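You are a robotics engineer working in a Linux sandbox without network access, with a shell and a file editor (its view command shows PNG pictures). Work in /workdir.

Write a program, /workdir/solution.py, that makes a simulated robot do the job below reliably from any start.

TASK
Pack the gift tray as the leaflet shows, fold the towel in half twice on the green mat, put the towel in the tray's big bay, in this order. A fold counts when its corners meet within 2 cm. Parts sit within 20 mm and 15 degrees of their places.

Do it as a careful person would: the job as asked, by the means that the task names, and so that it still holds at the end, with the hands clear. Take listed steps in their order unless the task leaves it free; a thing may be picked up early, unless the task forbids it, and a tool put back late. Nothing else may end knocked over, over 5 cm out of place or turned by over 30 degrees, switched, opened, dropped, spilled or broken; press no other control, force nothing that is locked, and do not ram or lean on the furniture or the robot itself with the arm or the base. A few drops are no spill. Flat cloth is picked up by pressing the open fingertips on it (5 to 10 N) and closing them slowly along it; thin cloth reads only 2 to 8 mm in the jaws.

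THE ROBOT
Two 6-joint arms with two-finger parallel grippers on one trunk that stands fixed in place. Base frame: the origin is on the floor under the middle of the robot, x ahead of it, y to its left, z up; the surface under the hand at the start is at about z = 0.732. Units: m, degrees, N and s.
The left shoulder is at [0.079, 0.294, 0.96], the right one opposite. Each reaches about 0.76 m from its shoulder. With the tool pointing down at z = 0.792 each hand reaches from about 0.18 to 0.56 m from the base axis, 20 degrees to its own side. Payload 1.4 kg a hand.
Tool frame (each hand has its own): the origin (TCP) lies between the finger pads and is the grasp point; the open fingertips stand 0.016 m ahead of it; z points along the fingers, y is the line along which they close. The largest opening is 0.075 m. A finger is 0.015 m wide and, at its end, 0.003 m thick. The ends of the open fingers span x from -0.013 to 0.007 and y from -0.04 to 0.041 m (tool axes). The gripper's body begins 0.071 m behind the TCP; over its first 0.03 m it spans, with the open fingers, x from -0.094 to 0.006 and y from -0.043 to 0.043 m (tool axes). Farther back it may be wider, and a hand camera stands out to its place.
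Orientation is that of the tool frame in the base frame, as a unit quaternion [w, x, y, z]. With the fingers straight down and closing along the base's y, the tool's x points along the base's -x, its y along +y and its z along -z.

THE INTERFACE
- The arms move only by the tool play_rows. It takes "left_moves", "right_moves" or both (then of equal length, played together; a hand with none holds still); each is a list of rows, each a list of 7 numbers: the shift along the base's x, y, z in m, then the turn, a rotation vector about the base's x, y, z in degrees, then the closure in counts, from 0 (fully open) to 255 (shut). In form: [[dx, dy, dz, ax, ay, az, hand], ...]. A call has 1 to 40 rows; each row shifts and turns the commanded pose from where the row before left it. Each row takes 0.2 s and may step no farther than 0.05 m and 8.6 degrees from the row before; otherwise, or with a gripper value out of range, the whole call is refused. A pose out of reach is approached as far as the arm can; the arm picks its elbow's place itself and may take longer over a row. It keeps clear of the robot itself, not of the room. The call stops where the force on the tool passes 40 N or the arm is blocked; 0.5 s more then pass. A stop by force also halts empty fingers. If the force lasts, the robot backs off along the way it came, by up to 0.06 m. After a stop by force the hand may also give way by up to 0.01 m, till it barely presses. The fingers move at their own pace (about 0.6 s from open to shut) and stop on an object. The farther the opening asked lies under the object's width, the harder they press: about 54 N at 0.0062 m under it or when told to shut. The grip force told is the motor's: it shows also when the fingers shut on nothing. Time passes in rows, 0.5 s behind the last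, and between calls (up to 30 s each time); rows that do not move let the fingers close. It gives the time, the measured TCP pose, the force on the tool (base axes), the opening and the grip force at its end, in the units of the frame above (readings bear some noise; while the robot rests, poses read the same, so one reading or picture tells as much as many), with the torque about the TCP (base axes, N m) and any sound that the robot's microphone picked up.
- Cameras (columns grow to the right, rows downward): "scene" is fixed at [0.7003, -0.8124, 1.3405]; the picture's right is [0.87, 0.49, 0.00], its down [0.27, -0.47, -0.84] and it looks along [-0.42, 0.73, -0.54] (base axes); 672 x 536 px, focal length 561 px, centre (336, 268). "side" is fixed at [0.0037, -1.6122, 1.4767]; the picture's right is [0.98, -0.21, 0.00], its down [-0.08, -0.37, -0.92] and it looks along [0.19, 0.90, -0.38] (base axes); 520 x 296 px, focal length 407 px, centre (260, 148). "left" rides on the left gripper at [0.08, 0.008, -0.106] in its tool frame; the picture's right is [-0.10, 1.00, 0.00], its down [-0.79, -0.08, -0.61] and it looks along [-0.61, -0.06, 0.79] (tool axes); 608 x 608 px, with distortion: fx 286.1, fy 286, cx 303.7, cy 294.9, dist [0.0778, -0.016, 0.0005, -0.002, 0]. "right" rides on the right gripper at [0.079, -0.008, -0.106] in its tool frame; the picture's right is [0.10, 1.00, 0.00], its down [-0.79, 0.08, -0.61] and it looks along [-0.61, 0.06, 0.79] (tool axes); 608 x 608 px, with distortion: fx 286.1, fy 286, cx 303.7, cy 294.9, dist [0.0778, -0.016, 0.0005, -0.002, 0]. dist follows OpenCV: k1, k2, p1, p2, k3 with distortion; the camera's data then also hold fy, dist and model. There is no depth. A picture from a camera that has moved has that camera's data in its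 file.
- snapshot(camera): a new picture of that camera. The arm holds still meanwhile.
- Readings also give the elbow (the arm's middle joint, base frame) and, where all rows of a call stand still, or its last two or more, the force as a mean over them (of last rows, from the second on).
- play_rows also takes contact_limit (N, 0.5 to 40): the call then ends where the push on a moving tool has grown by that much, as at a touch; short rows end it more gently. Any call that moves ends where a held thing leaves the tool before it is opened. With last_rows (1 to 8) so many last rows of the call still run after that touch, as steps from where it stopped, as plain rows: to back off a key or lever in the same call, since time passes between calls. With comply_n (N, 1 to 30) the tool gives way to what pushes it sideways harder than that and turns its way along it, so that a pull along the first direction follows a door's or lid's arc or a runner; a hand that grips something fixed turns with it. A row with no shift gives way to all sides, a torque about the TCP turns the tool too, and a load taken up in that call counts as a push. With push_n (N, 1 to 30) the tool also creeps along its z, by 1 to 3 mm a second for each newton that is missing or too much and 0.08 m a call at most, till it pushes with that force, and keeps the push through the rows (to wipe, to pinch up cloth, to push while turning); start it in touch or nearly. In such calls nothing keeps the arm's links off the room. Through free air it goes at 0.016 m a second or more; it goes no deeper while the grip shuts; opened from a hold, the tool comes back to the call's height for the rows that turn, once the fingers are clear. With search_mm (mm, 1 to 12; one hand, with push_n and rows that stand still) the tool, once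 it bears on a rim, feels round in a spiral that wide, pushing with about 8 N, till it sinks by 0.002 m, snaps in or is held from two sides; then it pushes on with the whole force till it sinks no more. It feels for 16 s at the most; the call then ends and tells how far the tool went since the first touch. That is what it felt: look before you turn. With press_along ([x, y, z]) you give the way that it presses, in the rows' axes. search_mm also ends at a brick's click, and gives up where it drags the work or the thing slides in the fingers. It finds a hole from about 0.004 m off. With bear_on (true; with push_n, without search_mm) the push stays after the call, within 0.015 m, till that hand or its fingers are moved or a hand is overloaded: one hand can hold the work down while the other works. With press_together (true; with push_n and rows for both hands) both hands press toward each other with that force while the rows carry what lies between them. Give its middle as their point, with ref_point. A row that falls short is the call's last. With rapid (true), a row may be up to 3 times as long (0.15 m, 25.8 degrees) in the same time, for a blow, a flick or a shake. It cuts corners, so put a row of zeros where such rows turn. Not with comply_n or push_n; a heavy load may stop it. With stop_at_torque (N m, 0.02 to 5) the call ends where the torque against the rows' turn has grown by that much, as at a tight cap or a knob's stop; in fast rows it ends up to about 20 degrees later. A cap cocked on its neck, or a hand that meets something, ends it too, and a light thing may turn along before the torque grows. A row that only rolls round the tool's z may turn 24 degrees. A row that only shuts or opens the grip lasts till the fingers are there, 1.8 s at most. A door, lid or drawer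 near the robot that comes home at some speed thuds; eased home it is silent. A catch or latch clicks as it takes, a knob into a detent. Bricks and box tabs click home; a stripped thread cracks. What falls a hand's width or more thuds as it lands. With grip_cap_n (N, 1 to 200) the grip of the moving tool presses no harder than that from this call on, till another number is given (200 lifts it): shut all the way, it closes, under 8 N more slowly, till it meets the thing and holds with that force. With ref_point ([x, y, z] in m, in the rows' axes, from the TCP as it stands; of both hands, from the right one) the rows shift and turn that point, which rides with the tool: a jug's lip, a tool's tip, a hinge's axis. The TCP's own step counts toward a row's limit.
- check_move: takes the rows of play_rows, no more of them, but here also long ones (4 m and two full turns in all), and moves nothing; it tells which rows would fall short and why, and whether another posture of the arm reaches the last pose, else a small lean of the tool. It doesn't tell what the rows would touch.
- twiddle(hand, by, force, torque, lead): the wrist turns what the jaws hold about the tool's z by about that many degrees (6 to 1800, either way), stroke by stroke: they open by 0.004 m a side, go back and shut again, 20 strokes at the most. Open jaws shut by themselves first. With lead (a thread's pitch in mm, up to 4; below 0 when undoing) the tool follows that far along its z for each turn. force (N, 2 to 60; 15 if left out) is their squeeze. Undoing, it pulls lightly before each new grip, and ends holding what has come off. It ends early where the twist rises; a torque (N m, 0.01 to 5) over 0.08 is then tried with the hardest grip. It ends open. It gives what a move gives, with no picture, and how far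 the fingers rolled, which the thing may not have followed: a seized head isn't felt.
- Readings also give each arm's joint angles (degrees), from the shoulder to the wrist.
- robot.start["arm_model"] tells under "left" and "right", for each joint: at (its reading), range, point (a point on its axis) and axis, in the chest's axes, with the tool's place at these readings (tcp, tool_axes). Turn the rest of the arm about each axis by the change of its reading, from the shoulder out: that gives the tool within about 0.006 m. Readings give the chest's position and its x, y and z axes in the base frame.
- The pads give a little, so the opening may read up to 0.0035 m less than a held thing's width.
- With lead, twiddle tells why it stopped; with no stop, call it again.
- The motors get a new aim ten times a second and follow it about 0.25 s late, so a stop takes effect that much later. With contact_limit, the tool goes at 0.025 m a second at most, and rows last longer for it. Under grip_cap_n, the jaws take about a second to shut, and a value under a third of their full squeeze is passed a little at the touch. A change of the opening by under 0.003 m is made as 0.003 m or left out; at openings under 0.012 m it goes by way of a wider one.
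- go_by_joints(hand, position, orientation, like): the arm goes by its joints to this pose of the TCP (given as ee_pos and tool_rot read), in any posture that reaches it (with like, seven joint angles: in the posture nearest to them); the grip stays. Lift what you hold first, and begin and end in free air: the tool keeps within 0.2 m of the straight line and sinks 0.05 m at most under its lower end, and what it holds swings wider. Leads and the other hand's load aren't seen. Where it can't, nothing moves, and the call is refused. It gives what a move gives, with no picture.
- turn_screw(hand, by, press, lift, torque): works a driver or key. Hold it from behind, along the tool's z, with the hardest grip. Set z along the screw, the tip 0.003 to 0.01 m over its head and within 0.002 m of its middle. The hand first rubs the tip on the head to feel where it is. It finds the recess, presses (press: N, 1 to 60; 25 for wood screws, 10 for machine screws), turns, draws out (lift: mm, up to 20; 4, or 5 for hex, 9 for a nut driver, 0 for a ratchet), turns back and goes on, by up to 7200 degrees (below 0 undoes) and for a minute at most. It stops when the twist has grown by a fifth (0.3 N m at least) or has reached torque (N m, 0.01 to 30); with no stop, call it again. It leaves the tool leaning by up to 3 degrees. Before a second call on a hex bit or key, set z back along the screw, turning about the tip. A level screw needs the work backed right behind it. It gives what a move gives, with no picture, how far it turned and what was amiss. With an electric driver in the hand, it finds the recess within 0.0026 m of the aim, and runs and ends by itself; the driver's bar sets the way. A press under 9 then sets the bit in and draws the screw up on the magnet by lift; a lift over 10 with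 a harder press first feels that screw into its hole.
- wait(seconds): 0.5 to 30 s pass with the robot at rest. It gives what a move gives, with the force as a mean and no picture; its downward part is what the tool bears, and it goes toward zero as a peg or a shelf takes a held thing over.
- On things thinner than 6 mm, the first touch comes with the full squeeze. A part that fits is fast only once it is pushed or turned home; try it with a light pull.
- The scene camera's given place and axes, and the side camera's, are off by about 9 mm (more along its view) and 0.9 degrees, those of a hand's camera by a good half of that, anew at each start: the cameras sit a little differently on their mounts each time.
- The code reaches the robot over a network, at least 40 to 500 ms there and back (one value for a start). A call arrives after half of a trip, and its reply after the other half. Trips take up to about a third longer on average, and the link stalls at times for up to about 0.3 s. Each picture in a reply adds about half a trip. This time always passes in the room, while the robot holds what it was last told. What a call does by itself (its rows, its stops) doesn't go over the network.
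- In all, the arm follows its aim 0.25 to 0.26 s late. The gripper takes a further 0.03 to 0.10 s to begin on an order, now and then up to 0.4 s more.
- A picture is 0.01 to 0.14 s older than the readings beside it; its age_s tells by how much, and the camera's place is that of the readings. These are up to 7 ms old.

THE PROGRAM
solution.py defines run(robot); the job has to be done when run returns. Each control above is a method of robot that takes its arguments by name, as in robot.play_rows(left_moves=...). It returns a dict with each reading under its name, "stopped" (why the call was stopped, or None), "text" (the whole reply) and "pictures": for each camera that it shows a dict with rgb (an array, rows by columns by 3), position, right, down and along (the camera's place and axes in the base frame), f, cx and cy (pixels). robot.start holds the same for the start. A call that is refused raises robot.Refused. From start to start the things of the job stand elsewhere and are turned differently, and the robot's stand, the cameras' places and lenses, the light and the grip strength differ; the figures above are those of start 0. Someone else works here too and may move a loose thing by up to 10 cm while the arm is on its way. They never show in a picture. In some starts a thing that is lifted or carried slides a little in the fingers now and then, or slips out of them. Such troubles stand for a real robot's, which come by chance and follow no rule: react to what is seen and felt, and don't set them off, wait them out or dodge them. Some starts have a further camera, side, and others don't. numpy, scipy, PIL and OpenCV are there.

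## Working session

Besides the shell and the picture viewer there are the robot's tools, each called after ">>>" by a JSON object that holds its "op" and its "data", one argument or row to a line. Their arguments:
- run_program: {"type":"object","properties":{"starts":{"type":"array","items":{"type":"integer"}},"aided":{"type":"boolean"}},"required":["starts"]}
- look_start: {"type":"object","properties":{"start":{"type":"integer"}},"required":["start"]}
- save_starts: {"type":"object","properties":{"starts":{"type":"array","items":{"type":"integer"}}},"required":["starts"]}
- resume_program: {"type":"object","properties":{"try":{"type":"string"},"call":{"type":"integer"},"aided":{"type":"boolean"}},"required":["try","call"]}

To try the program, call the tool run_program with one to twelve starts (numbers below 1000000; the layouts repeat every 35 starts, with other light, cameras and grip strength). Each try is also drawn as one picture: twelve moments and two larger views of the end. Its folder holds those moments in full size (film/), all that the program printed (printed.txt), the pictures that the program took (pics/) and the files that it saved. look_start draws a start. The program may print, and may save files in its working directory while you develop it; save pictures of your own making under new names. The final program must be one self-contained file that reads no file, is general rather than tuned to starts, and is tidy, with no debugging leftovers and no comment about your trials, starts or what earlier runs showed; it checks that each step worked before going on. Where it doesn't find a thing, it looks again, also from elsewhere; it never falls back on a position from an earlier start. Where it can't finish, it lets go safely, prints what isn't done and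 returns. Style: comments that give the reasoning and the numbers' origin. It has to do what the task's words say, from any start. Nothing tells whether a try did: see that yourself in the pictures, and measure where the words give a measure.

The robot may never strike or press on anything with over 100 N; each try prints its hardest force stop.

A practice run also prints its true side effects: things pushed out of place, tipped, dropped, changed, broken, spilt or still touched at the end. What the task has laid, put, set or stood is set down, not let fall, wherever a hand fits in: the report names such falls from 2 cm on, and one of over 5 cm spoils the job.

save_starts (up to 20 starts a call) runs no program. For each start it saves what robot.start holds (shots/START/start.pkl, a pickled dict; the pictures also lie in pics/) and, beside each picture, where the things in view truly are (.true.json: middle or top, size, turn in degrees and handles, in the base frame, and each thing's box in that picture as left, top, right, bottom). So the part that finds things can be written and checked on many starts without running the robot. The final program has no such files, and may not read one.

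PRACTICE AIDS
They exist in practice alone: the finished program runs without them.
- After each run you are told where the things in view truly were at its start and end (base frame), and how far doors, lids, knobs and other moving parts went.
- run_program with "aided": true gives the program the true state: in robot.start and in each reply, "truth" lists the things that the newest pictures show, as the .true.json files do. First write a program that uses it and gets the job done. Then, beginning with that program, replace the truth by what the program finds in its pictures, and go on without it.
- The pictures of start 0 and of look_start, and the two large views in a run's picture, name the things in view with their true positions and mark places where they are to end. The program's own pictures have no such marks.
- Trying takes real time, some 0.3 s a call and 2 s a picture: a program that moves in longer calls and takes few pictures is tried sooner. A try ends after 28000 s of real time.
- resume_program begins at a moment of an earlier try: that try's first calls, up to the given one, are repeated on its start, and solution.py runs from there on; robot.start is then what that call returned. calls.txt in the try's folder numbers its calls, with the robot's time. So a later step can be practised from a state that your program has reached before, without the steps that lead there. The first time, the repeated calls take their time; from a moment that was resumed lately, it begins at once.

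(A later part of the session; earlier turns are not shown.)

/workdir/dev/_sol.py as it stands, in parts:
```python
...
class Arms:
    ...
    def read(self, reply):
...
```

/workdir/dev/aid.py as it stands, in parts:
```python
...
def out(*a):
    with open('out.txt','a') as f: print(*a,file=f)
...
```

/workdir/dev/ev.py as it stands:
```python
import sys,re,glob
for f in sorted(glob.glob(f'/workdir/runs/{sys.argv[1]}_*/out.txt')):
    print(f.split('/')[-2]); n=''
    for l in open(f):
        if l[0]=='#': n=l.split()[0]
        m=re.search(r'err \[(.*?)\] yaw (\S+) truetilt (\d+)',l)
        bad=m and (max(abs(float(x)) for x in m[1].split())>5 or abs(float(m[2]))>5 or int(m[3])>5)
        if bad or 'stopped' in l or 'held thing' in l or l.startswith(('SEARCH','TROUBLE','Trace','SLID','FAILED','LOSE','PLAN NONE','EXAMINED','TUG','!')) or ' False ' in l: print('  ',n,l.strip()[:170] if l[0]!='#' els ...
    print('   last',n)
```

```bash
cd /workdir; cp -r src src_031; cat > dev/sm.py <<'E'
import sys,glob
for d in sorted(sum((glob.glob('/workdir/runs/%s_*'%r) for r in sys.argv[1:]),[])):
    L=open(d+'/out.txt').read().split('\n')
    print(d[14:],*[l for l in L if l.startswith(('F1','F2','FS'))],'|',sum('PINCH FAILED' in l for l in L),'pf',sum('LEFT BEH' in l for l in L),'lb',[l.split()[2] for l in L if l.startswith('PINCH 4')],*[l for l in L if l.startswith('RSS')][-1:])
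E
python3 dev/sm.py 031; python3 dev/ev.py 031 | cut -c1-150
```

```text
031_start10 | 0 pf 0 lb [] RSS 388
031_start14 F1 [ 3. -7.] [  1. -12.] F2 [[2, -4], [4, -1], [4, 1]] 5 FS [[11, 6], [7, 11], [2, 3]] 13 | 0 pf 0 lb ['[0.0118]'] RSS 542
031_start15 F1 [-2. -4.] [-16. -11.] F2 [[-2, -3], [2, -9], [20, 0]] 22 FS [[8, 0], [11, 6], [5, 18]] 19 | 0 pf 0 lb ['[0.0113]'] RSS 865
031_start16 F1 [-8. -7.] [ -7. -13.] F2 [[-8, -4], [-10, -12], [-12, -3]] 16 FS [[2, -6], [8, -10], [-8, -16]] 18 | 1 pf 0 lb ['[0.0108]'] RSS 666
031_start17 F1 [ 0. -6.] [  0. -10.] F2 [[0, -4], [3, -8], [8, -2]] 9 FS [[7, 2], [12, 5], [4, -2]] 13 | 0 pf 0 lb ['[0.0112]'] RSS 769
031_start19 F1 [ 6. -5.] [-1. -8.] F2 [[5, -4], [8, -9], [10, -3]] 12 FS [[9, 7], [14, 11], [5, 5]] 18 | 0 pf 0 lb ['[0.0109]'] RSS 628
031_start20 F1 [ 1. -6.] [ -2. -12.] F2 [[1, -4], [1, -4], [6, -4]] 7 FS [[10, 5], [11, 5], [4, 2]] 12 | 0 pf 0 lb ['[0.012]'] RSS 712
031_start21 | 0 pf 0 lb [] RSS 395
031_start23 F1 [-0. -1.] [-10.  -6.] F2 [[-1, 2], [7, -4], [13, 8]] 15 FS [[3, -1], [11, 9], [-1, 11]] 14 | 0 pf 0 lb ['[0.0113]'] RSS 579
031_start10
   #44 LOSE left slide [0.284 0.367 0.76 ]
   #44 FAILED close left slide
   #49 EXAMINED left slide True [0.267 0.382 0.76 ]
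   #49 SEARCHED left slide (268,382,730|-34 t0) err [ 1  0 -1] yaw 0 truetilt 0 2s
   #57 LOSE left slide [0.27 0.38 0.76]
   #57 FAILED close left slide
   #62 EXAMINED left slide True [0.243 0.384 0.76 ]
   #62 SEARCHED left slide (245,384,730|-28 t0) err [ 1 -1 -1] yaw 0 truetilt 0 2s
   #72 LOSE left slide [0.245 0.383 0.76 ]
   #72 FAILED close left slide
   #77 EXAMINED left slide True [0.225 0.393 0.76 ]
   #77 SEARCHED left slide (226,392,730|-21 t0) err [ 2 -1 -1] yaw -0 truetilt 0 2s
   #77 PLAN NONE left slide
   #77 TUG left slide None
   last #79
031_start14
   #67 SLID left slide (384,-6,752|79 t1) err [  2  10 -15] yaw -2 truetilt 1 q1.08 s0.99 w 0.0323
   #70 SLID left slide (410,-488,790|1 t2) err [  7  -1 -12] yaw -1 truetilt 2 q0.84 s1.00 w 0.0323
   #73 SLID left slide (411,-493,782|1 t1) err [ 5  0 -6] yaw 1 truetilt 1 q0.81 s1.00 w 0.0323
   #76 INHAND left slide (412,-492,774|0 t0) err [ 4 -1 -6] yaw 0 truetilt 2 q0.81 s0.96 w 0.0322
   #99 SLID right slide (453,-15,774|0 t0) err [ 2  0 -5] yaw 0 truetilt 1 q0.67 s0.98 w 0.0318
   #102 INHAND right slide (445,-13,767|-0 t1) err [ 3  0 -6] yaw 0 truetilt 0 q0.71 s0.98 w 0.0318
   #113 RECHECK right slide True (434,-13,736|-4 t0) err [-6  3 -1] yaw -3 truetilt 0 q0.64 s1.00
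   #117 RECHECK right slide True (434,-13,736|-3 t0) err [-6  3 -1] yaw -3 truetilt 0 q0.55 s1.00
   #122 SLID right slide (439,-17,748|-4 t11) err [  5   0 -19] yaw -0 truetilt 1 q0.72 s0.99 w 0.0314
   #125 INHAND right slide (416,-573,813|-1 t2) err [  9  -1 -20] yaw -0 truetilt 11 q0.62 s1.00 w 0.0314
   #150 INHAND soap (715,231,755|-177 t2) err [-7  2 -1] yaw 0 truetilt 2 q0.51 s0.81 w 0.0413
   #201 SLID brush (628,352,756|143 t2) err [ 4 -3 -3] yaw -1 truetilt 1 q0.85 s0.94 w 0.033
   #224 SLID brush (443,-11,763|140 t5) err [ 6  4 -6] yaw -0 truetilt 1 q0.69 s0.97 w 0.059
   #227 INHAND brush (550,-553,790|90 t1) err [ 7  0 -6] yaw -0 truetilt 5 q0.41 s0.97 w 0.059
   #247 FAILED approach bottle
   #252 FAILED approach bottle
   #265 SLID bottle (453,-19,774|-20 t2) err [ 4 -4 -5] yaw 1 truetilt 1 q0.81 s0.98 w 0.0306
   #372  11.1 stopped in row 15 (right hand): the held thing left the tool; the commanded pose is now the measured one
   last #388
031_start15
   #140 SLID soap (437,-11,769|80 t17) err [ 7 -1 -7] yaw -0 truetilt 1 q0.63 s0.90 w 0.0591
   #140 FAILED carry soap
   #142 INHAND soap (436,-11,806|80 t17) err [ 6  0 -8] yaw -0 truetilt 0 q0.48 s0.90 w 0.0591
   #142 FAILED carry soap
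   #144 INHAND soap (437,-12,844|80 t17) err [ 7 -1 -7] yaw -0 truetilt 0 q0.28 s0.91 w 0.0591
   #144 FAILED carry soap
   #146 INHAND soap (436,-13,880|80 t17) err [ 6 -3 -8] yaw -0 truetilt 0 q0.36 s0.94 w 0.0591
   #146 FAILED deliver soap
   #150 LOSE soap [ 0.437 -0.012  0.75 ]
   #155 EXAMINED soap True [ 0.435 -0.013  0.75 ]
   #155 SEARCHED soap (435,-13,736|80 t0) err [ 1 -1  0] yaw -0 truetilt 0 3s
   #185 LOSE brush [0.634 0.279 0.742]
   #185 RECHECK brush False LOST q0.94 s1.00 [('brush', 'q0.94 s1.00')]
   #185 FAILED approach brush
   #190 EXAMINED brush True [0.603 0.329 0.742]
   #190 SEARCHED brush (603,329,730|27 t0) err [ 0  2 -1] yaw 0 truetilt 0 4s
   #257 SLID bottle (442,-16,772|0 t4) err [ 5 -3 -4] yaw 0 truetilt 1 q0.69 s0.99 w 0.0308
   #316 059 0.5 stopped in row 6 (left hand): the held thing left the tool; the commanded pose is now the measured one
   last #381
031_start16
   #44 SLID left slide (312,400,766|-13 t4) err [0 0 2] yaw -1 truetilt 2 q0.98 s0.91 w 0.033
   #47 SLID left slide (398,-18,759|-0 t1) err [  3  -1 -10] yaw -1 truetilt 3 q1.06 s0.96 w 0.0329
   #50 INHAND left slide (395,-16,769|0 t1) err [  3  -1 -13] yaw -1 truetilt 3 q1.12 s0.96 w 0.0329
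   #71 SLID left slide (391,-15,760|0 t8) err [ 3  3 -9] yaw 1 truetilt 1 q0.85 s0.97 w 0.031
   #74 INHAND left slide (365,-490,786|1 t1) err [ 4  2 -9] yaw 1 truetilt 7 q0.74 s0.95 w 0.031
   #99 SLID right slide (399,-17,768|-0 t1) err [  2   0 -11] yaw -0 truetilt 2 q1.07 s0.94 w 0.0328
   #102 INHAND right slide (394,-16,770|0 t1) err [  3   0 -11] yaw 0 truetilt 2 q1.05 s0.97 w 0.0328
   #113 RECHECK right slide True (387,-17,736|-2 t0) err [-6  2 -1] yaw -3 truetilt 0 q0.75 s1.00
   #120 SLID right slide (391,-19,761|-2 t7) err [  4   0 -10] yaw -1 truetilt 1 q0.84 s0.97 w 0.031
   #124 INHAND right slide (365,-578,814|0 t1) err [ 3 -1 -9] yaw -1 truetilt 6 q0.67 s0.95 w 0.031
   #150 .0 44.5 stopped in row 6 (left hand): the held thing left the tool; the commanded pose is now the measured one
   #150 LOSE soap [0.599 0.303 0.771]
   #157 EXAMINED soap True [0.596 0.342 0.743]
   #157 SEARCHED soap (597,343,730|87 t0) err [1 1 0] yaw -0 truetilt 0 3s
   #241 SLID brush (496,-559,792|-90 t2) err [-1 -1  1] yaw -0 truetilt 0 q0.69 s0.94 w 0.0589
   #272 SLID bottle (401,-19,772|-20 t3) err [ 3 -2 -4] yaw 0 truetilt 0 q0.75 s0.98 w 0.0304
   #332 61 0.5 stopped in row 6 (right hand): the held thing left the tool; the commanded pose is now the measured one
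   #340 !PINCH FAILED 1 [0.0443, 0.044] None corners [[138.0, -185.9], [119.8, 196.7]]
   #412 8 4.9 stopped in row 14 (right hand): the held thing left the tool; the commanded pose is now the measured one
   #413 2 21.3 stopped in row 1 (right hand): the held thing left the tool; the commanded pose is now the measured one
   last #428
031_start17
   #86 SLID right slide (320,253,760|-14 t10) err [ 0  1 -9] yaw 0 truetilt 2 q0.92 s0.93 w 0.0327
   #89 SLID right slide (411,-18,772|-0 t2) err [  4   0 -11] yaw -0 truetilt 10 q1.10 s0.99 w 0.0323
   #92 INHAND right slide (407,-17,773|0 t1) err [  4   0 -13] yaw -1 truetilt 9 q1.10 s0.99 w 0.0323
   #110 SLID right slide (407,-22,759|-2 t6) err [ 3  1 -9] yaw 0 truetilt 1 q0.77 s0.95 w 0.0314
   #113 INHAND right slide (374,-571,812|0 t1) err [ 3  0 -9] yaw -1 truetilt 6 q0.68 s0.95 w 0.0314
   #214 SLID brush (505,-556,795|90 t2) err [-2 -1  2] yaw 0 truetilt 0 q0.89 s0.91 w 0.0587
   #234 FAILED approach bottle
   #307 09 0.3 stopped in row 5 (right hand): the held thing left the tool; the commanded pose is now the measured one
   last #374
031_start19
   #55 RECHECK left slide True (445,47,736|82 t0) err [ 1  6 -1] yaw 1 truetilt 0 q0.99 s0.56
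   last #374
031_start20
   #112 SLID right slide (434,-68,767|-1 t3) err [-1  0  0] yaw -0 truetilt 1 q0.78 s0.99 w 0.0312
   #139 INHAND soap (731,246,750|160 t2) err [-6  5 -2] yaw 0 truetilt 2 q0.37 s0.91 w 0.0411
   #211 SLID brush (440,-70,770|-100 t1) err [-1 -1  2] yaw 1 truetilt 1 q0.79 s0.95 w 0.059
   #243 SLID bottle (448,-66,776|-19 t3) err [ 5 -4 -5] yaw -0 truetilt 1 q0.82 s0.99 w 0.0307
   #246 INHAND bottle (438,-64,769|-20 t1) err [ 5 -4 -6] yaw 0 truetilt 2 q0.85 s0.99 w 0.0307
   last #368
031_start21
   #38 EXAMINED bottle True [0.357 0.437 0.766]
   #38 SEARCHED bottle (357,437,730|18 t0) err [0 1 0] yaw 0 truetilt 0 3s
   #99 SLID right slide (511,-10,775|-0 t6) err [ 4  0 -4] yaw 1 truetilt 0 q0.71 s0.97 w 0.0319
   #122 SLID right slide (483,-15,754|-3 t11) err [  2  -2 -10] yaw -1 truetilt 1 q0.92 s0.95 w 0.0319
   #125 INHAND right slide (473,-568,813|-0 t1) err [  2  -2 -10] yaw -1 truetilt 9 q0.60 s0.95 w 0.0319
   #136 PLAN NONE soap
   #136 TUG soap ('left', array([-0.0275,  0.0476,  0.    ]))
   #143 LOSE soap [0.754 0.211 0.743]
   #146 EXAMINED soap True [0.753 0.212 0.743]
   #146 SEARCHED soap (753,213,730|118 t0) err [0 2 0] yaw 0 truetilt 0 4s
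   #146 PLAN NONE soap
   #146 TUG soap ('left', array([-0.0275,  0.0476,  0.    ]))
   #153 LOSE soap [0.75  0.213 0.743]
   #156 EXAMINED soap True [0.748 0.215 0.743]
   #156 SEARCHED soap (748,215,730|114 t0) err [0 1 0] yaw 1 truetilt 0 4s
   #167 INHAND soap (742,216,760|89 t1) err [-15   0   4] yaw -6 truetilt 1 q0.59 s0.87 w 0.0603
   #170 INHAND soap (502,-7,784|80 t2) err [-15   2   3] yaw -6 truetilt 1 q0.36 s0.81 w 0.0603
   #179 LOSE soap [ 0.501 -0.015  0.75 ]
   #179 RECHECK soap False LOST q0.79 s1.00 [('soap', 'q0.79 s1.00')]
   #187 EXAMINED soap True [ 0.516 -0.016  0.75 ]
   #187 SEARCHED soap (515,-17,736|87 t0) err [ 1 -1  0] yaw 1 truetilt 0 5s
   #255 FAILED lower brush
   #262 FAILED lower brush
   #269 FAILED lower brush
   #276 FAILED lower brush
   #278 FAILED deliver brush
   #282 LOSE brush [ 0.584 -0.54   0.747]
   #287 EXAMINED brush True [ 0.6   -0.55   0.752]
   #287 SEARCHED brush (592,-552,752|99 t90) err [ 0 -2 -1] yaw 1 truetilt 90 3s
   #287 PLAN NONE brush
   #287 TUG brush None
   last #289
031_start23
   #135 RECHECK right slide True (471,-478,735|-1 t0) err [  5  -2 -11] yaw -2 truetilt 7 q0.91 s1.00
   #137 INSPECTED right slide (471,-477,746|-1 t6) err [ 2 -2  0] yaw -1 truetilt 7 False
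   #139 RECHECK right slide True (470,-477,746|-1 t6) err [ 1 -2  0] yaw -1 truetilt 7 q0.97 s1.00
   #142 RECHECK right slide True (471,-477,746|-1 t6) err [ 2 -2  0] yaw -1 truetilt 7 q0.91 s1.00
   #146 INHAND right slide (465,-473,774|-1 t5) err [ 1 -1  0] yaw -1 truetilt 6 q0.89 s0.94 w 0.0316
   #157 PLAN NONE soap
   #157 TUG soap ('left', array([-0.0275, -0.0476,  0.    ]))
   #162 LOSE soap [0.756 0.276 0.743]
   #166 EXAMINED soap True [0.761 0.276 0.743]
   #166 SEARCHED soap (761,276,730|60 t0) err [1 1 0] yaw 1 truetilt 0 3s
   #166 PLAN NONE soap
   #166 TUG soap ('left', array([-0.0275, -0.0476,  0.    ]))
   #176 LOSE soap [0.73  0.229 0.743]
   #179 EXAMINED soap True [0.757 0.234 0.743]
   #179 SEARCHED soap (757,234,730|86 t0) err [1 0 0] yaw -1 truetilt 0 3s
   #184 LOSE soap [0.757 0.234 0.743]
   #184 FAILED approach soap
   #187 EXAMINED soap True [0.757 0.234 0.743]
   #187 SEARCHED soap (757,234,730|88 t0) err [1 0 0] yaw 0 truetilt 0 3s
   #187 PLAN NONE soap
   #187 TUG soap ('left', array([-0.0476, -0.0275,  0.    ]))
   #194 LOSE soap [0.706 0.207 0.743]
   #197 EXAMINED soap True [0.747 0.212 0.743]
   #197 SEARCHED soap (748,212,730|96 t0) err [1 0 0] yaw 2 truetilt 0 3s
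   #210 INHAND soap (743,208,756|84 t2) err [-1 -4  0] yaw -6 truetilt 1 q0.45 s0.96 w 0.0605
   #213 INHAND soap (462,35,780|100 t1) err [-1 -1 -1] yaw -6 truetilt 1 q0.42 s0.95 w 0.0605
   last #441
```

```bash
cd /workdir && sed -n '/^FOUND left/,$p' runs/031_start10/out.txt | cut -c1-200 | head -48; cat dev/lg.py
```

```text
FOUND left slide (282,366,730|-36 t0) err [-1 -2 -1] yaw -2 truetilt 0
FOUND right slide (326,203,730|6 t0) err [ 0  2 -1] yaw 1 truetilt 0
FOUND soap (613,219,730|129 t0) err [1 0 0] yaw 0 truetilt 0
FOUND brush (436,337,730|28 t0) err [ 0  0 -1] yaw 0 truetilt 0
FOUND bottle (592,344,730|-1 t0) err [-1  0  0] yaw 0 truetilt 0
explore 14s
CHECKPOINT 34
RSS 388
PLAN left slide left c16.8 tilt14 pin [80.  0. 16.] hd0 w65 o75 goal (393,-16,736|20 t0) 1.4s
#35 t70.6 (121+13.8) 8  l [0.3517, 0.3241, 0.8405] [ -4   9 128  30  82 -39] F [-0.2, -0.3, 1.0] w 0.075 0.1  
#36 snap left idx 15 (3.3)
RECHECK left slide True (285,367,730|-33 t0) err [ 2 -1 -1] yaw 1 truetilt 0 q0.99 s0.48 
#37 t73.6 (138+3.6) 9  l [0.3521, 0.3247, 0.7875] [ -4  17 132  18  82 -37] F [-2.2, -2.0, 1.4] w 0.075 0.1  
#38 t74.8 (141+1.5) 3  l [0.3503, 0.3259, 0.7871] [ -5  17 132  18  82 -37] F [-2.3, -0.4, 0.7] w 0.075 0.1  
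#39 t76.1 (143+1.3) 3  l [0.3526, 0.327, 0.7876] [ -4  18 132  18  82 -36] F [-0.4, 0.0, 0.4] w 0.075 0.0  
#40 snap left idx 16 (2.8)
RECHECK left slide True (284,367,730|-33 t0) err [ 1 -1 -1] yaw 0 truetilt 0 q0.99 s0.47 
#41 t78.4 (147+2.2) 6  l [0.3552, 0.3266, 0.7609] [ -4  22 134  11  82 -37] F [-0.4, 0.8, 1.0] w 0.075 0.1  
#42 t79.7 (149+1.4) 3  l [0.3512, 0.326, 0.7582] [ -4  23 134  11  82 -37] F [0.3, -0.4, 0.8] w 0.075 0.1  
#43 t81.5 (151+2.4) 2  l [0.3518, 0.325, 0.758] [ -4  23 134  11  82 -37] F [-0.9, 0.8, 0.8] w 0.0 41.3  
#44 t83.4 (153+2.9) 3  l [0.3513, 0.325, 0.758] [ -4  23 134  11  82 -37] F [-1.0, -0.1, 0.9] w 0.075 0.0  
LOSE left slide [0.284 0.367 0.76 ]
FAILED close left slide
#45 t85.9 (156+2.7) 9  l [0.349, 0.325, 0.8346] [ -4  10 128  31  82 -37] F [-0.5, -0.2, -1.7] w 0.075 0.1  
#46 t88.4 (159+2.7) 8  l [0.2956, 0.3607, 0.9117] [-11   5 115  60  92 -12] F [-0.7, 0.4, -1.3] w 0.075 0.0  
#47 snap left idx 17 (2.9)
#48 t93.1 (165+4.8) 14  l [0.254, 0.3377, 0.8841] [  2 -24 146  42 117  58] F [-2.8, -0.4, -2.3] w 0.075 0.0  
#49 snap left idx 18 (2.2)
EXAMINED left slide True [0.267 0.382 0.76 ]
SEARCHED left slide (268,382,730|-34 t0) err [ 1  0 -1] yaw 0 truetilt 0 2s
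PLAN left slide left c24.1 tilt14 pin [80.  0. 16.] hd12 w68 o75 goal (393,-16,736|20 t0) 7.1s
#50 t106.0 (181+12.6) 17  l [0.3361, 0.341, 0.8366] [ -8   7 131  29  84 -29] F [3.5, 0.4, -0.4] w 0.075 0.1  
#51 snap left idx 19 (2.8)
RECHECK left slide True (270,382,730|-35 t0) err [ 3  0 -1] yaw -1 truetilt 0 q0.99 s0.50 
#52 t108.8 (196+2.5) 9  l [0.3386, 0.34, 0.7894] [ -8  14 136  15  84 -29] F [-0.2, -0.6, 0.8] w 0.075 0.1  
#53 t110.1 (199+1.2) 3  l [0.3358, 0.3391, 0.7883] [ -7  14 136  16  84 -30] F [-2.1, 1.4, 1.2] w 0.075 0.1  
#54 snap left idx 20 (2.2)
RECHECK left slide True (270,380,730|-34 t0) err [ 3 -2 -1] yaw 0 truetilt 0 q0.99 s0.48 
#55 t112.4 (202+2.2) 6  l [0.3363, 0.3389, 0.758] [ -7  21 137   9  84 -28] F [-2.6, -0.1, 1.3] w 0.075 0.1  
#56 t113.9 (205+2.3) 2  l [0.3379, 0.3395, 0.7577] [ -7  21 137   8  84 -28] F [0.0, -0.4, 0.6] w 0.0 41.6  
#57 t115.8 (207+2.5) 3  l [0.3363, 0.3394, 0.7572] [ -8  21 137   8  84 -28] F [-0.6, 0.1, 0.1] w 0.075 0.0  
LOSE left slide [0.27 0.38 0.76]
FAILED close left slide
#58 t118.2 (209+3.0) 9  l [0.3374, 0.3386, 0.8363] [ -7   7 130  29  84 -28] F [3.6, 0.6, -1.2] w 0.075 0.1  
#59 t120.7 (213+3.8) 8  l [0.3069, 0.343, 0.9037] [  3  16 109  67 100 -36] F [3.2, 1.3, -0.4] w 0.075 0.0  
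#60 snap left idx 21 (3.0)
#61 t126.9 (220+6.4) 23  l [0.2461, 0.3358, 0.8813] [  4 -18 142  52 121  82] F [1.8, 0.0, 0.5] w 0.075 0.1  
#62 snap left idx 22 (2.3)
from ld import *
import io
def ckpt(run,n=None):
    import glob,sol
    fs=sorted(glob.glob(f'/workdir/runs/{run}/ck_*.pkl'),key=lambda f:int(f.split('_')[-1][:-4])); f=fs[0] if n is None else f'/workdir/runs/{run}/ck_{n}.pkl'
    class U(pickle.Unpickler):
        def persistent_load(s,p): return None if p=='tap' else getattr(sol,p[4:])
    return U(open(f,'rb')).load()[0]
class Log:
    def __init__(s,run):
        s.d=pickle.load(open(f'/workdir/runs/{run}/log.pkl','rb')); s.L=s.d['log']; s.sc=ckpt(run); s.arms=s.sc.arms; s.parts={p.name:p for p in s.sc.parts}
        s.byn={e['n']:k for k,e in enumerate(s.L)}
    def view(s,n):
        e=s.e=s.L[s.byn[n]]
        if 'state' in e: s.arms.calibration.state=e['state'].copy()
        v=s.arms.prepare(View(e['pic'],e['cam'],e['joints'],e['slack'],e['opening']))
        if 'camera' in e:
            v.camera,v.tool=e['camera'],e['tool']
            for p in s.sc.parts: p.pose=e['poses'][p.name]
        m=s.d['T'].get('green mat'); s.G=s.arms.calibration.mat@inverse(flat_pose(*m['top'][:2],MAT_Z,wrap(m['yaw']+90,180))) if m else None
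        return v
    def truth(s,name):
        n=NAMES[list(s.parts).index(name)]; t=next((t for t in s.e['truth'] if t['name']==n),None)
        return None if t is None else s.G@flat_pose(*t['centre'][:2],t['foot_top_z'][0],t['yaw']+(90 if 'slide' in n else 0))
```

```bash
cd /workdir && sed -n '/^#238 /,/^#283 /p' runs/031_start21/out.txt | cut -c1-190
```

```text
#238 snap left idx 62 (1.4)
RECHECK brush True (501,-11,736|79 t0) err [ 1  1 -1] yaw -1 truetilt 0 q0.76 s1.00 
PLAN brush right c10.2 tilt26 pin [ 0.  6. 11.] hd-90 w59 o75 goal (599,-551,735|90 t0) 1.0s
#239 t435.8 (843+3.5) 14  l [0.2944, 0.3089, 0.9758] [ -2  -4 109  70  90  -2] F [1.3, -0.5, 0.8] w 0.075 0.1  
#240 t439.6 (846+4.0) 16  r [0.4886, -0.0137, 0.8385] [ 36  52  62  50 109  43] F [-3.1, -2.1, -0.1] w 0.075 0.0  
#241 snap right idx 63 (1.5)
RECHECK brush True (500,-13,736|81 t0) err [ 1 -1 -1] yaw 1 truetilt 0 q0.71 s1.00 
#242 t442.1 (852+2.9) 9  r [0.4898, -0.016, 0.7861] [ 36  54  70  38 109  42] F [0.7, 0.6, 0.2] w 0.075 0.1  
#243 snap right idx 64 (1.4)
RECHECK brush True (502,-14,736|82 t0) err [ 3 -2 -1] yaw 2 truetilt 0 q0.61 s1.00 
#244 t444.1 (856+2.0) 6  r [0.4917, -0.0182, 0.7587] [ 36  58  70  34 108  41] F [-0.9, -1.5, 1.5] w 0.075 0.1  
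#245 t445.3 (858+2.1) 3  r [0.4908, -0.0172, 0.756] [ 36  58  71  33 108  40] F [0.9, 1.3, 0.1] w 0.075 0.1  
#246 t447.0 (861+4.0) 3  r [0.4903, -0.0173, 0.7551] [ 36  58  71  33 108  40] F [6.4, 4.7, -0.7] w 0.0594 19.2  
#247 t448.4 (865+2.1) 2  r [0.4902, -0.0174, 0.7547] [ 36  58  71  33 108  40] F [1.5, 1.0, 0.1] w 0.0592 48.4  
#248 t450.1 (867+3.1) 6  r [0.4891, -0.0192, 0.7864] [ 36  54  69  39 108  40] F [-2.2, -1.6, -3.2] w 0.0592 48.3  
#249 snap right idx 65 (1.5)
INHAND brush (500,-14,766|82 t0) err [ 3  0 -3] yaw 1 truetilt 1 q0.70 s0.97 w 0.0592
#250 t452.0 (872+2.1) 3  r [0.4881, -0.0183, 0.7951] [ 36  54  69  40 108  40] F [0.3, 0.3, -2.1] w 0.0592 48.3  
#251 t459.7 (874+10.9) 36  r [0.5829, -0.5505, 0.812] [-27  72  31  55  78 -25] F [-2.9, 1.1, 0.4] w 0.0592 48.8  
#252 snap right idx 66 (1.5)
INHAND brush (600,-549,793|90 t2) err [ 3 -1 -4] yaw 2 truetilt 0 q0.45 s0.96 w 0.0592
#253 t462.6 (887+4.3) 9  r [0.5724, -0.5464, 0.8052] [-27  70  34  55  79 -26] F [3.6, -1.6, -0.4] w 0.0592 48.3  
#254 t464.8 (891+3.4) 8  r [0.5716, -0.5463, 0.81] [-27  71  33  56  79 -26] F [0.2, 1.0, -0.8] w 0.0592 47.9  
#255 t467.9 (894+5.3) 13  r [0.5826, -0.5523, 0.7748] [-27  74  35  49  80 -26] F [-1.4, 0.3, 1.2] w 0.0592 48.1  
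FAILED lower brush
#256 t470.7 (900+5.0) 11  r [0.5787, -0.5493, 0.8025] [-27  72  32  55  80 -25] F [-0.2, 0.2, -0.2] w 0.0592 48.4  
#257 snap right idx 67 (2.1)
INHAND brush (595,-547,783|90 t1) err [ 3  1 -3] yaw 1 truetilt 1 q0.62 s0.95 w 0.0592
#258 t473.4 (907+4.0) 8  r [0.5793, -0.5488, 0.8039] [-27  72  32  54  80 -25] F [2.6, -1.9, -0.1] w 0.0592 47.9  
#259 t475.6 (911+3.5) 8  r [0.5822, -0.5504, 0.799] [-27  71  35  51  79 -25] F [1.1, -0.7, 0.0] w 0.0592 48.1  
#260 snap right idx 68 (1.6)
INHAND brush (599,-549,781|90 t3) err [ 2  0 -3] yaw 1 truetilt 1 q0.66 s0.97 w 0.0592
#261 t478.4 (917+4.7) 9  r [0.5749, -0.5471, 0.7984] [-27  72  31  56  79 -25] F [-1.4, 0.2, -0.4] w 0.0592 48.2  
#262 t480.6 (921+3.5) 8  r [0.5718, -0.5464, 0.7942] [-27  72  33  55  80 -25] F [4.5, -2.7, -0.8] w 0.0592 48.0  
FAILED lower brush
#263 t483.3 (925+5.2) 11  r [0.5659, -0.5415, 0.8303] [-27  68  34  58  80 -25] F [-0.8, -0.4, -1.6] w 0.0592 47.9  
#264 snap right idx 69 (1.6)
INHAND brush (581,-540,811|90 t1) err [ 3  1 -3] yaw 1 truetilt 3 q0.69 s0.95 w 0.0592
#265 t486.1 (932+3.9) 8  r [0.5661, -0.541, 0.8311] [-27  68  34  59  80 -26] F [0.2, 0.2, -0.9] w 0.0592 48.8  
#266 t488.7 (936+4.0) 10  r [0.5843, -0.5504, 0.8005] [-27  72  32  53  79 -25] F [1.9, 0.3, 0.3] w 0.0592 48.5  
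#267 snap right idx 70 (1.5)
INHAND brush (600,-549,783|90 t3) err [ 1 -1 -2] yaw 1 truetilt 1 q0.56 s0.96 w 0.0592
#268 t491.7 (942+4.8) 10  r [0.5726, -0.544, 0.7963] [-27  72  34  55  80 -25] F [3.2, -1.8, -1.3] w 0.0592 48.5  
#269 t493.9 (947+2.7) 8  r [0.5707, -0.5451, 0.7999] [-27  71  35  55  80 -25] F [4.2, -2.1, -0.3] w 0.0592 48.9  
FAILED lower brush
#270 t496.6 (950+3.7) 11  r [0.5649, -0.5409, 0.8357] [-27  67  33  60  80 -25] F [0.3, 0.4, -2.1] w 0.0592 48.4  
#271 snap right idx 71 (1.9)
INHAND brush (580,-539,817|90 t1) err [ 2  0 -2] yaw 1 truetilt 3 q0.52 s0.96 w 0.0592
#272 t499.4 (956+3.5) 8  r [0.5653, -0.5399, 0.8361] [-26  67  34  60  80 -25] F [2.4, -1.1, -0.8] w 0.0592 47.8  
#273 t502.0 (959+4.1) 10  r [0.5824, -0.5494, 0.7999] [-27  71  34  52  79 -25] F [0.7, 0.4, 0.2] w 0.0592 48.1  
#274 snap right idx 72 (1.4)
INHAND brush (598,-548,784|90 t3) err [ 1 -2  0] yaw 1 truetilt 1 q0.58 s0.96 w 0.0592
#275 t504.8 (965+4.0) 9  r [0.5713, -0.5451, 0.7962] [-27  71  34  54  80 -25] F [2.3, -1.3, -0.4] w 0.0592 48.4  
#276 t506.9 (969+3.5) 8  r [0.5713, -0.545, 0.8011] [-27  71  34  55  80 -25] F [5.0, -1.7, -1.0] w 0.0592 47.9  
FAILED lower brush
#277 t509.9 (973+4.5) 12  r [0.566, -0.5416, 0.8368] [-27  68  31  61  80 -25] F [-0.3, -0.6, -2.4] w 0.0592 48.3  
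#278 snap right idx 73 (1.5)
INHAND brush (581,-540,818|90 t1) err [ 2  0 -2] yaw 1 truetilt 3 q0.47 s0.97 w 0.0592
FAILED deliver brush
#279 t513.8 (979+4.0) 14  r [0.5682, -0.5423, 0.7936] [-27  68  42  49  80 -25] F [0.7, -0.8, 0.2] w 0.0592 48.0  
#280 t514.9 (983+1.3) 2  r [0.5685, -0.5429, 0.7928] [-27  68  42  50  80 -25] F [1.5, -0.2, 0.4] w 0.0651 0.0  
#281 t518.1 (985+2.9) 13  r [0.5649, -0.5394, 0.8465] [-26  67  31  62  80 -25] F [-1.8, 1.3, -0.7] w 0.0651 0.1  
#282 snap right idx 74 (1.5)
LOSE brush [ 0.584 -0.54   0.747]
#283 t519.6 (989+1.7) 3  l [0.2887, 0.3103, 0.9698] [ -2  -4 110  69  90  -2] F [1.6, -0.6, 1.7] w 0.075 0.1  
```

```bash
cd /workdir; ls; wc -l src/*.py; ls dev | head -100
```

```text
data
dev
mont.py
pics
runs
shots
solution.py
src
src_020
src_024
src_031
start0
tools_list.py
   216 src/a_geom.py
   409 src/b_calib.py
   148 src/c_parts.py
    76 src/d_space.py
   229 src/e_arms.py
   115 src/f_survey.py
   220 src/g_sight.py
   249 src/h_scene.py
   218 src/i_plan.py
   215 src/j_pack.py
   342 src/k_towel.py
    44 src/l_job.py
  2481 total
_sol.py
aid.py
allplan.sh
build.py
cal0.pkl
cal3.pkl
cal6.pkl
carve.py
chk_survey.py
ckpos.py
doe.py
ds.py
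e1.py
e10.py
e11.py
e12.py
e13.py
e14.py
e15.py
e2.py
e3.py
e4.py
e5.py
e6.py
e7.py
e8.py
e9.py
ev.py
fitm.py
geo.py
geo2.py
kin.py
kin_.py
ld.py
lg.py
lib0.py
mk_tw.py
mkdata.py
mot.py
ov.py
p.py
pnp.py
res.py
sh.py
sh2.py
sm.py
spy.py
stereo.py
sub.py
t_a.py
t_cal.py
t_cal2.py
t_cn.py
t_col.py
t_col2.py
t_dry.py
t_dry2.py
t_ev.py
t_find.py
t_fit.py
t_held.py
t_lr.py
t_pk.py
t_plan.py
t_rest.py
t_rest2.py
t_show.py
t_show2.py
t_sur.py
t_tc.py
t_tray.py
t_tw.py
t_tw2.py
t_tw3.py
t_tw4.py
t_v.py
t_wb.py
t_x.py
t_z.py
tl.py
tlog.sh
truthsight.py
tw.py
variant.txt
```

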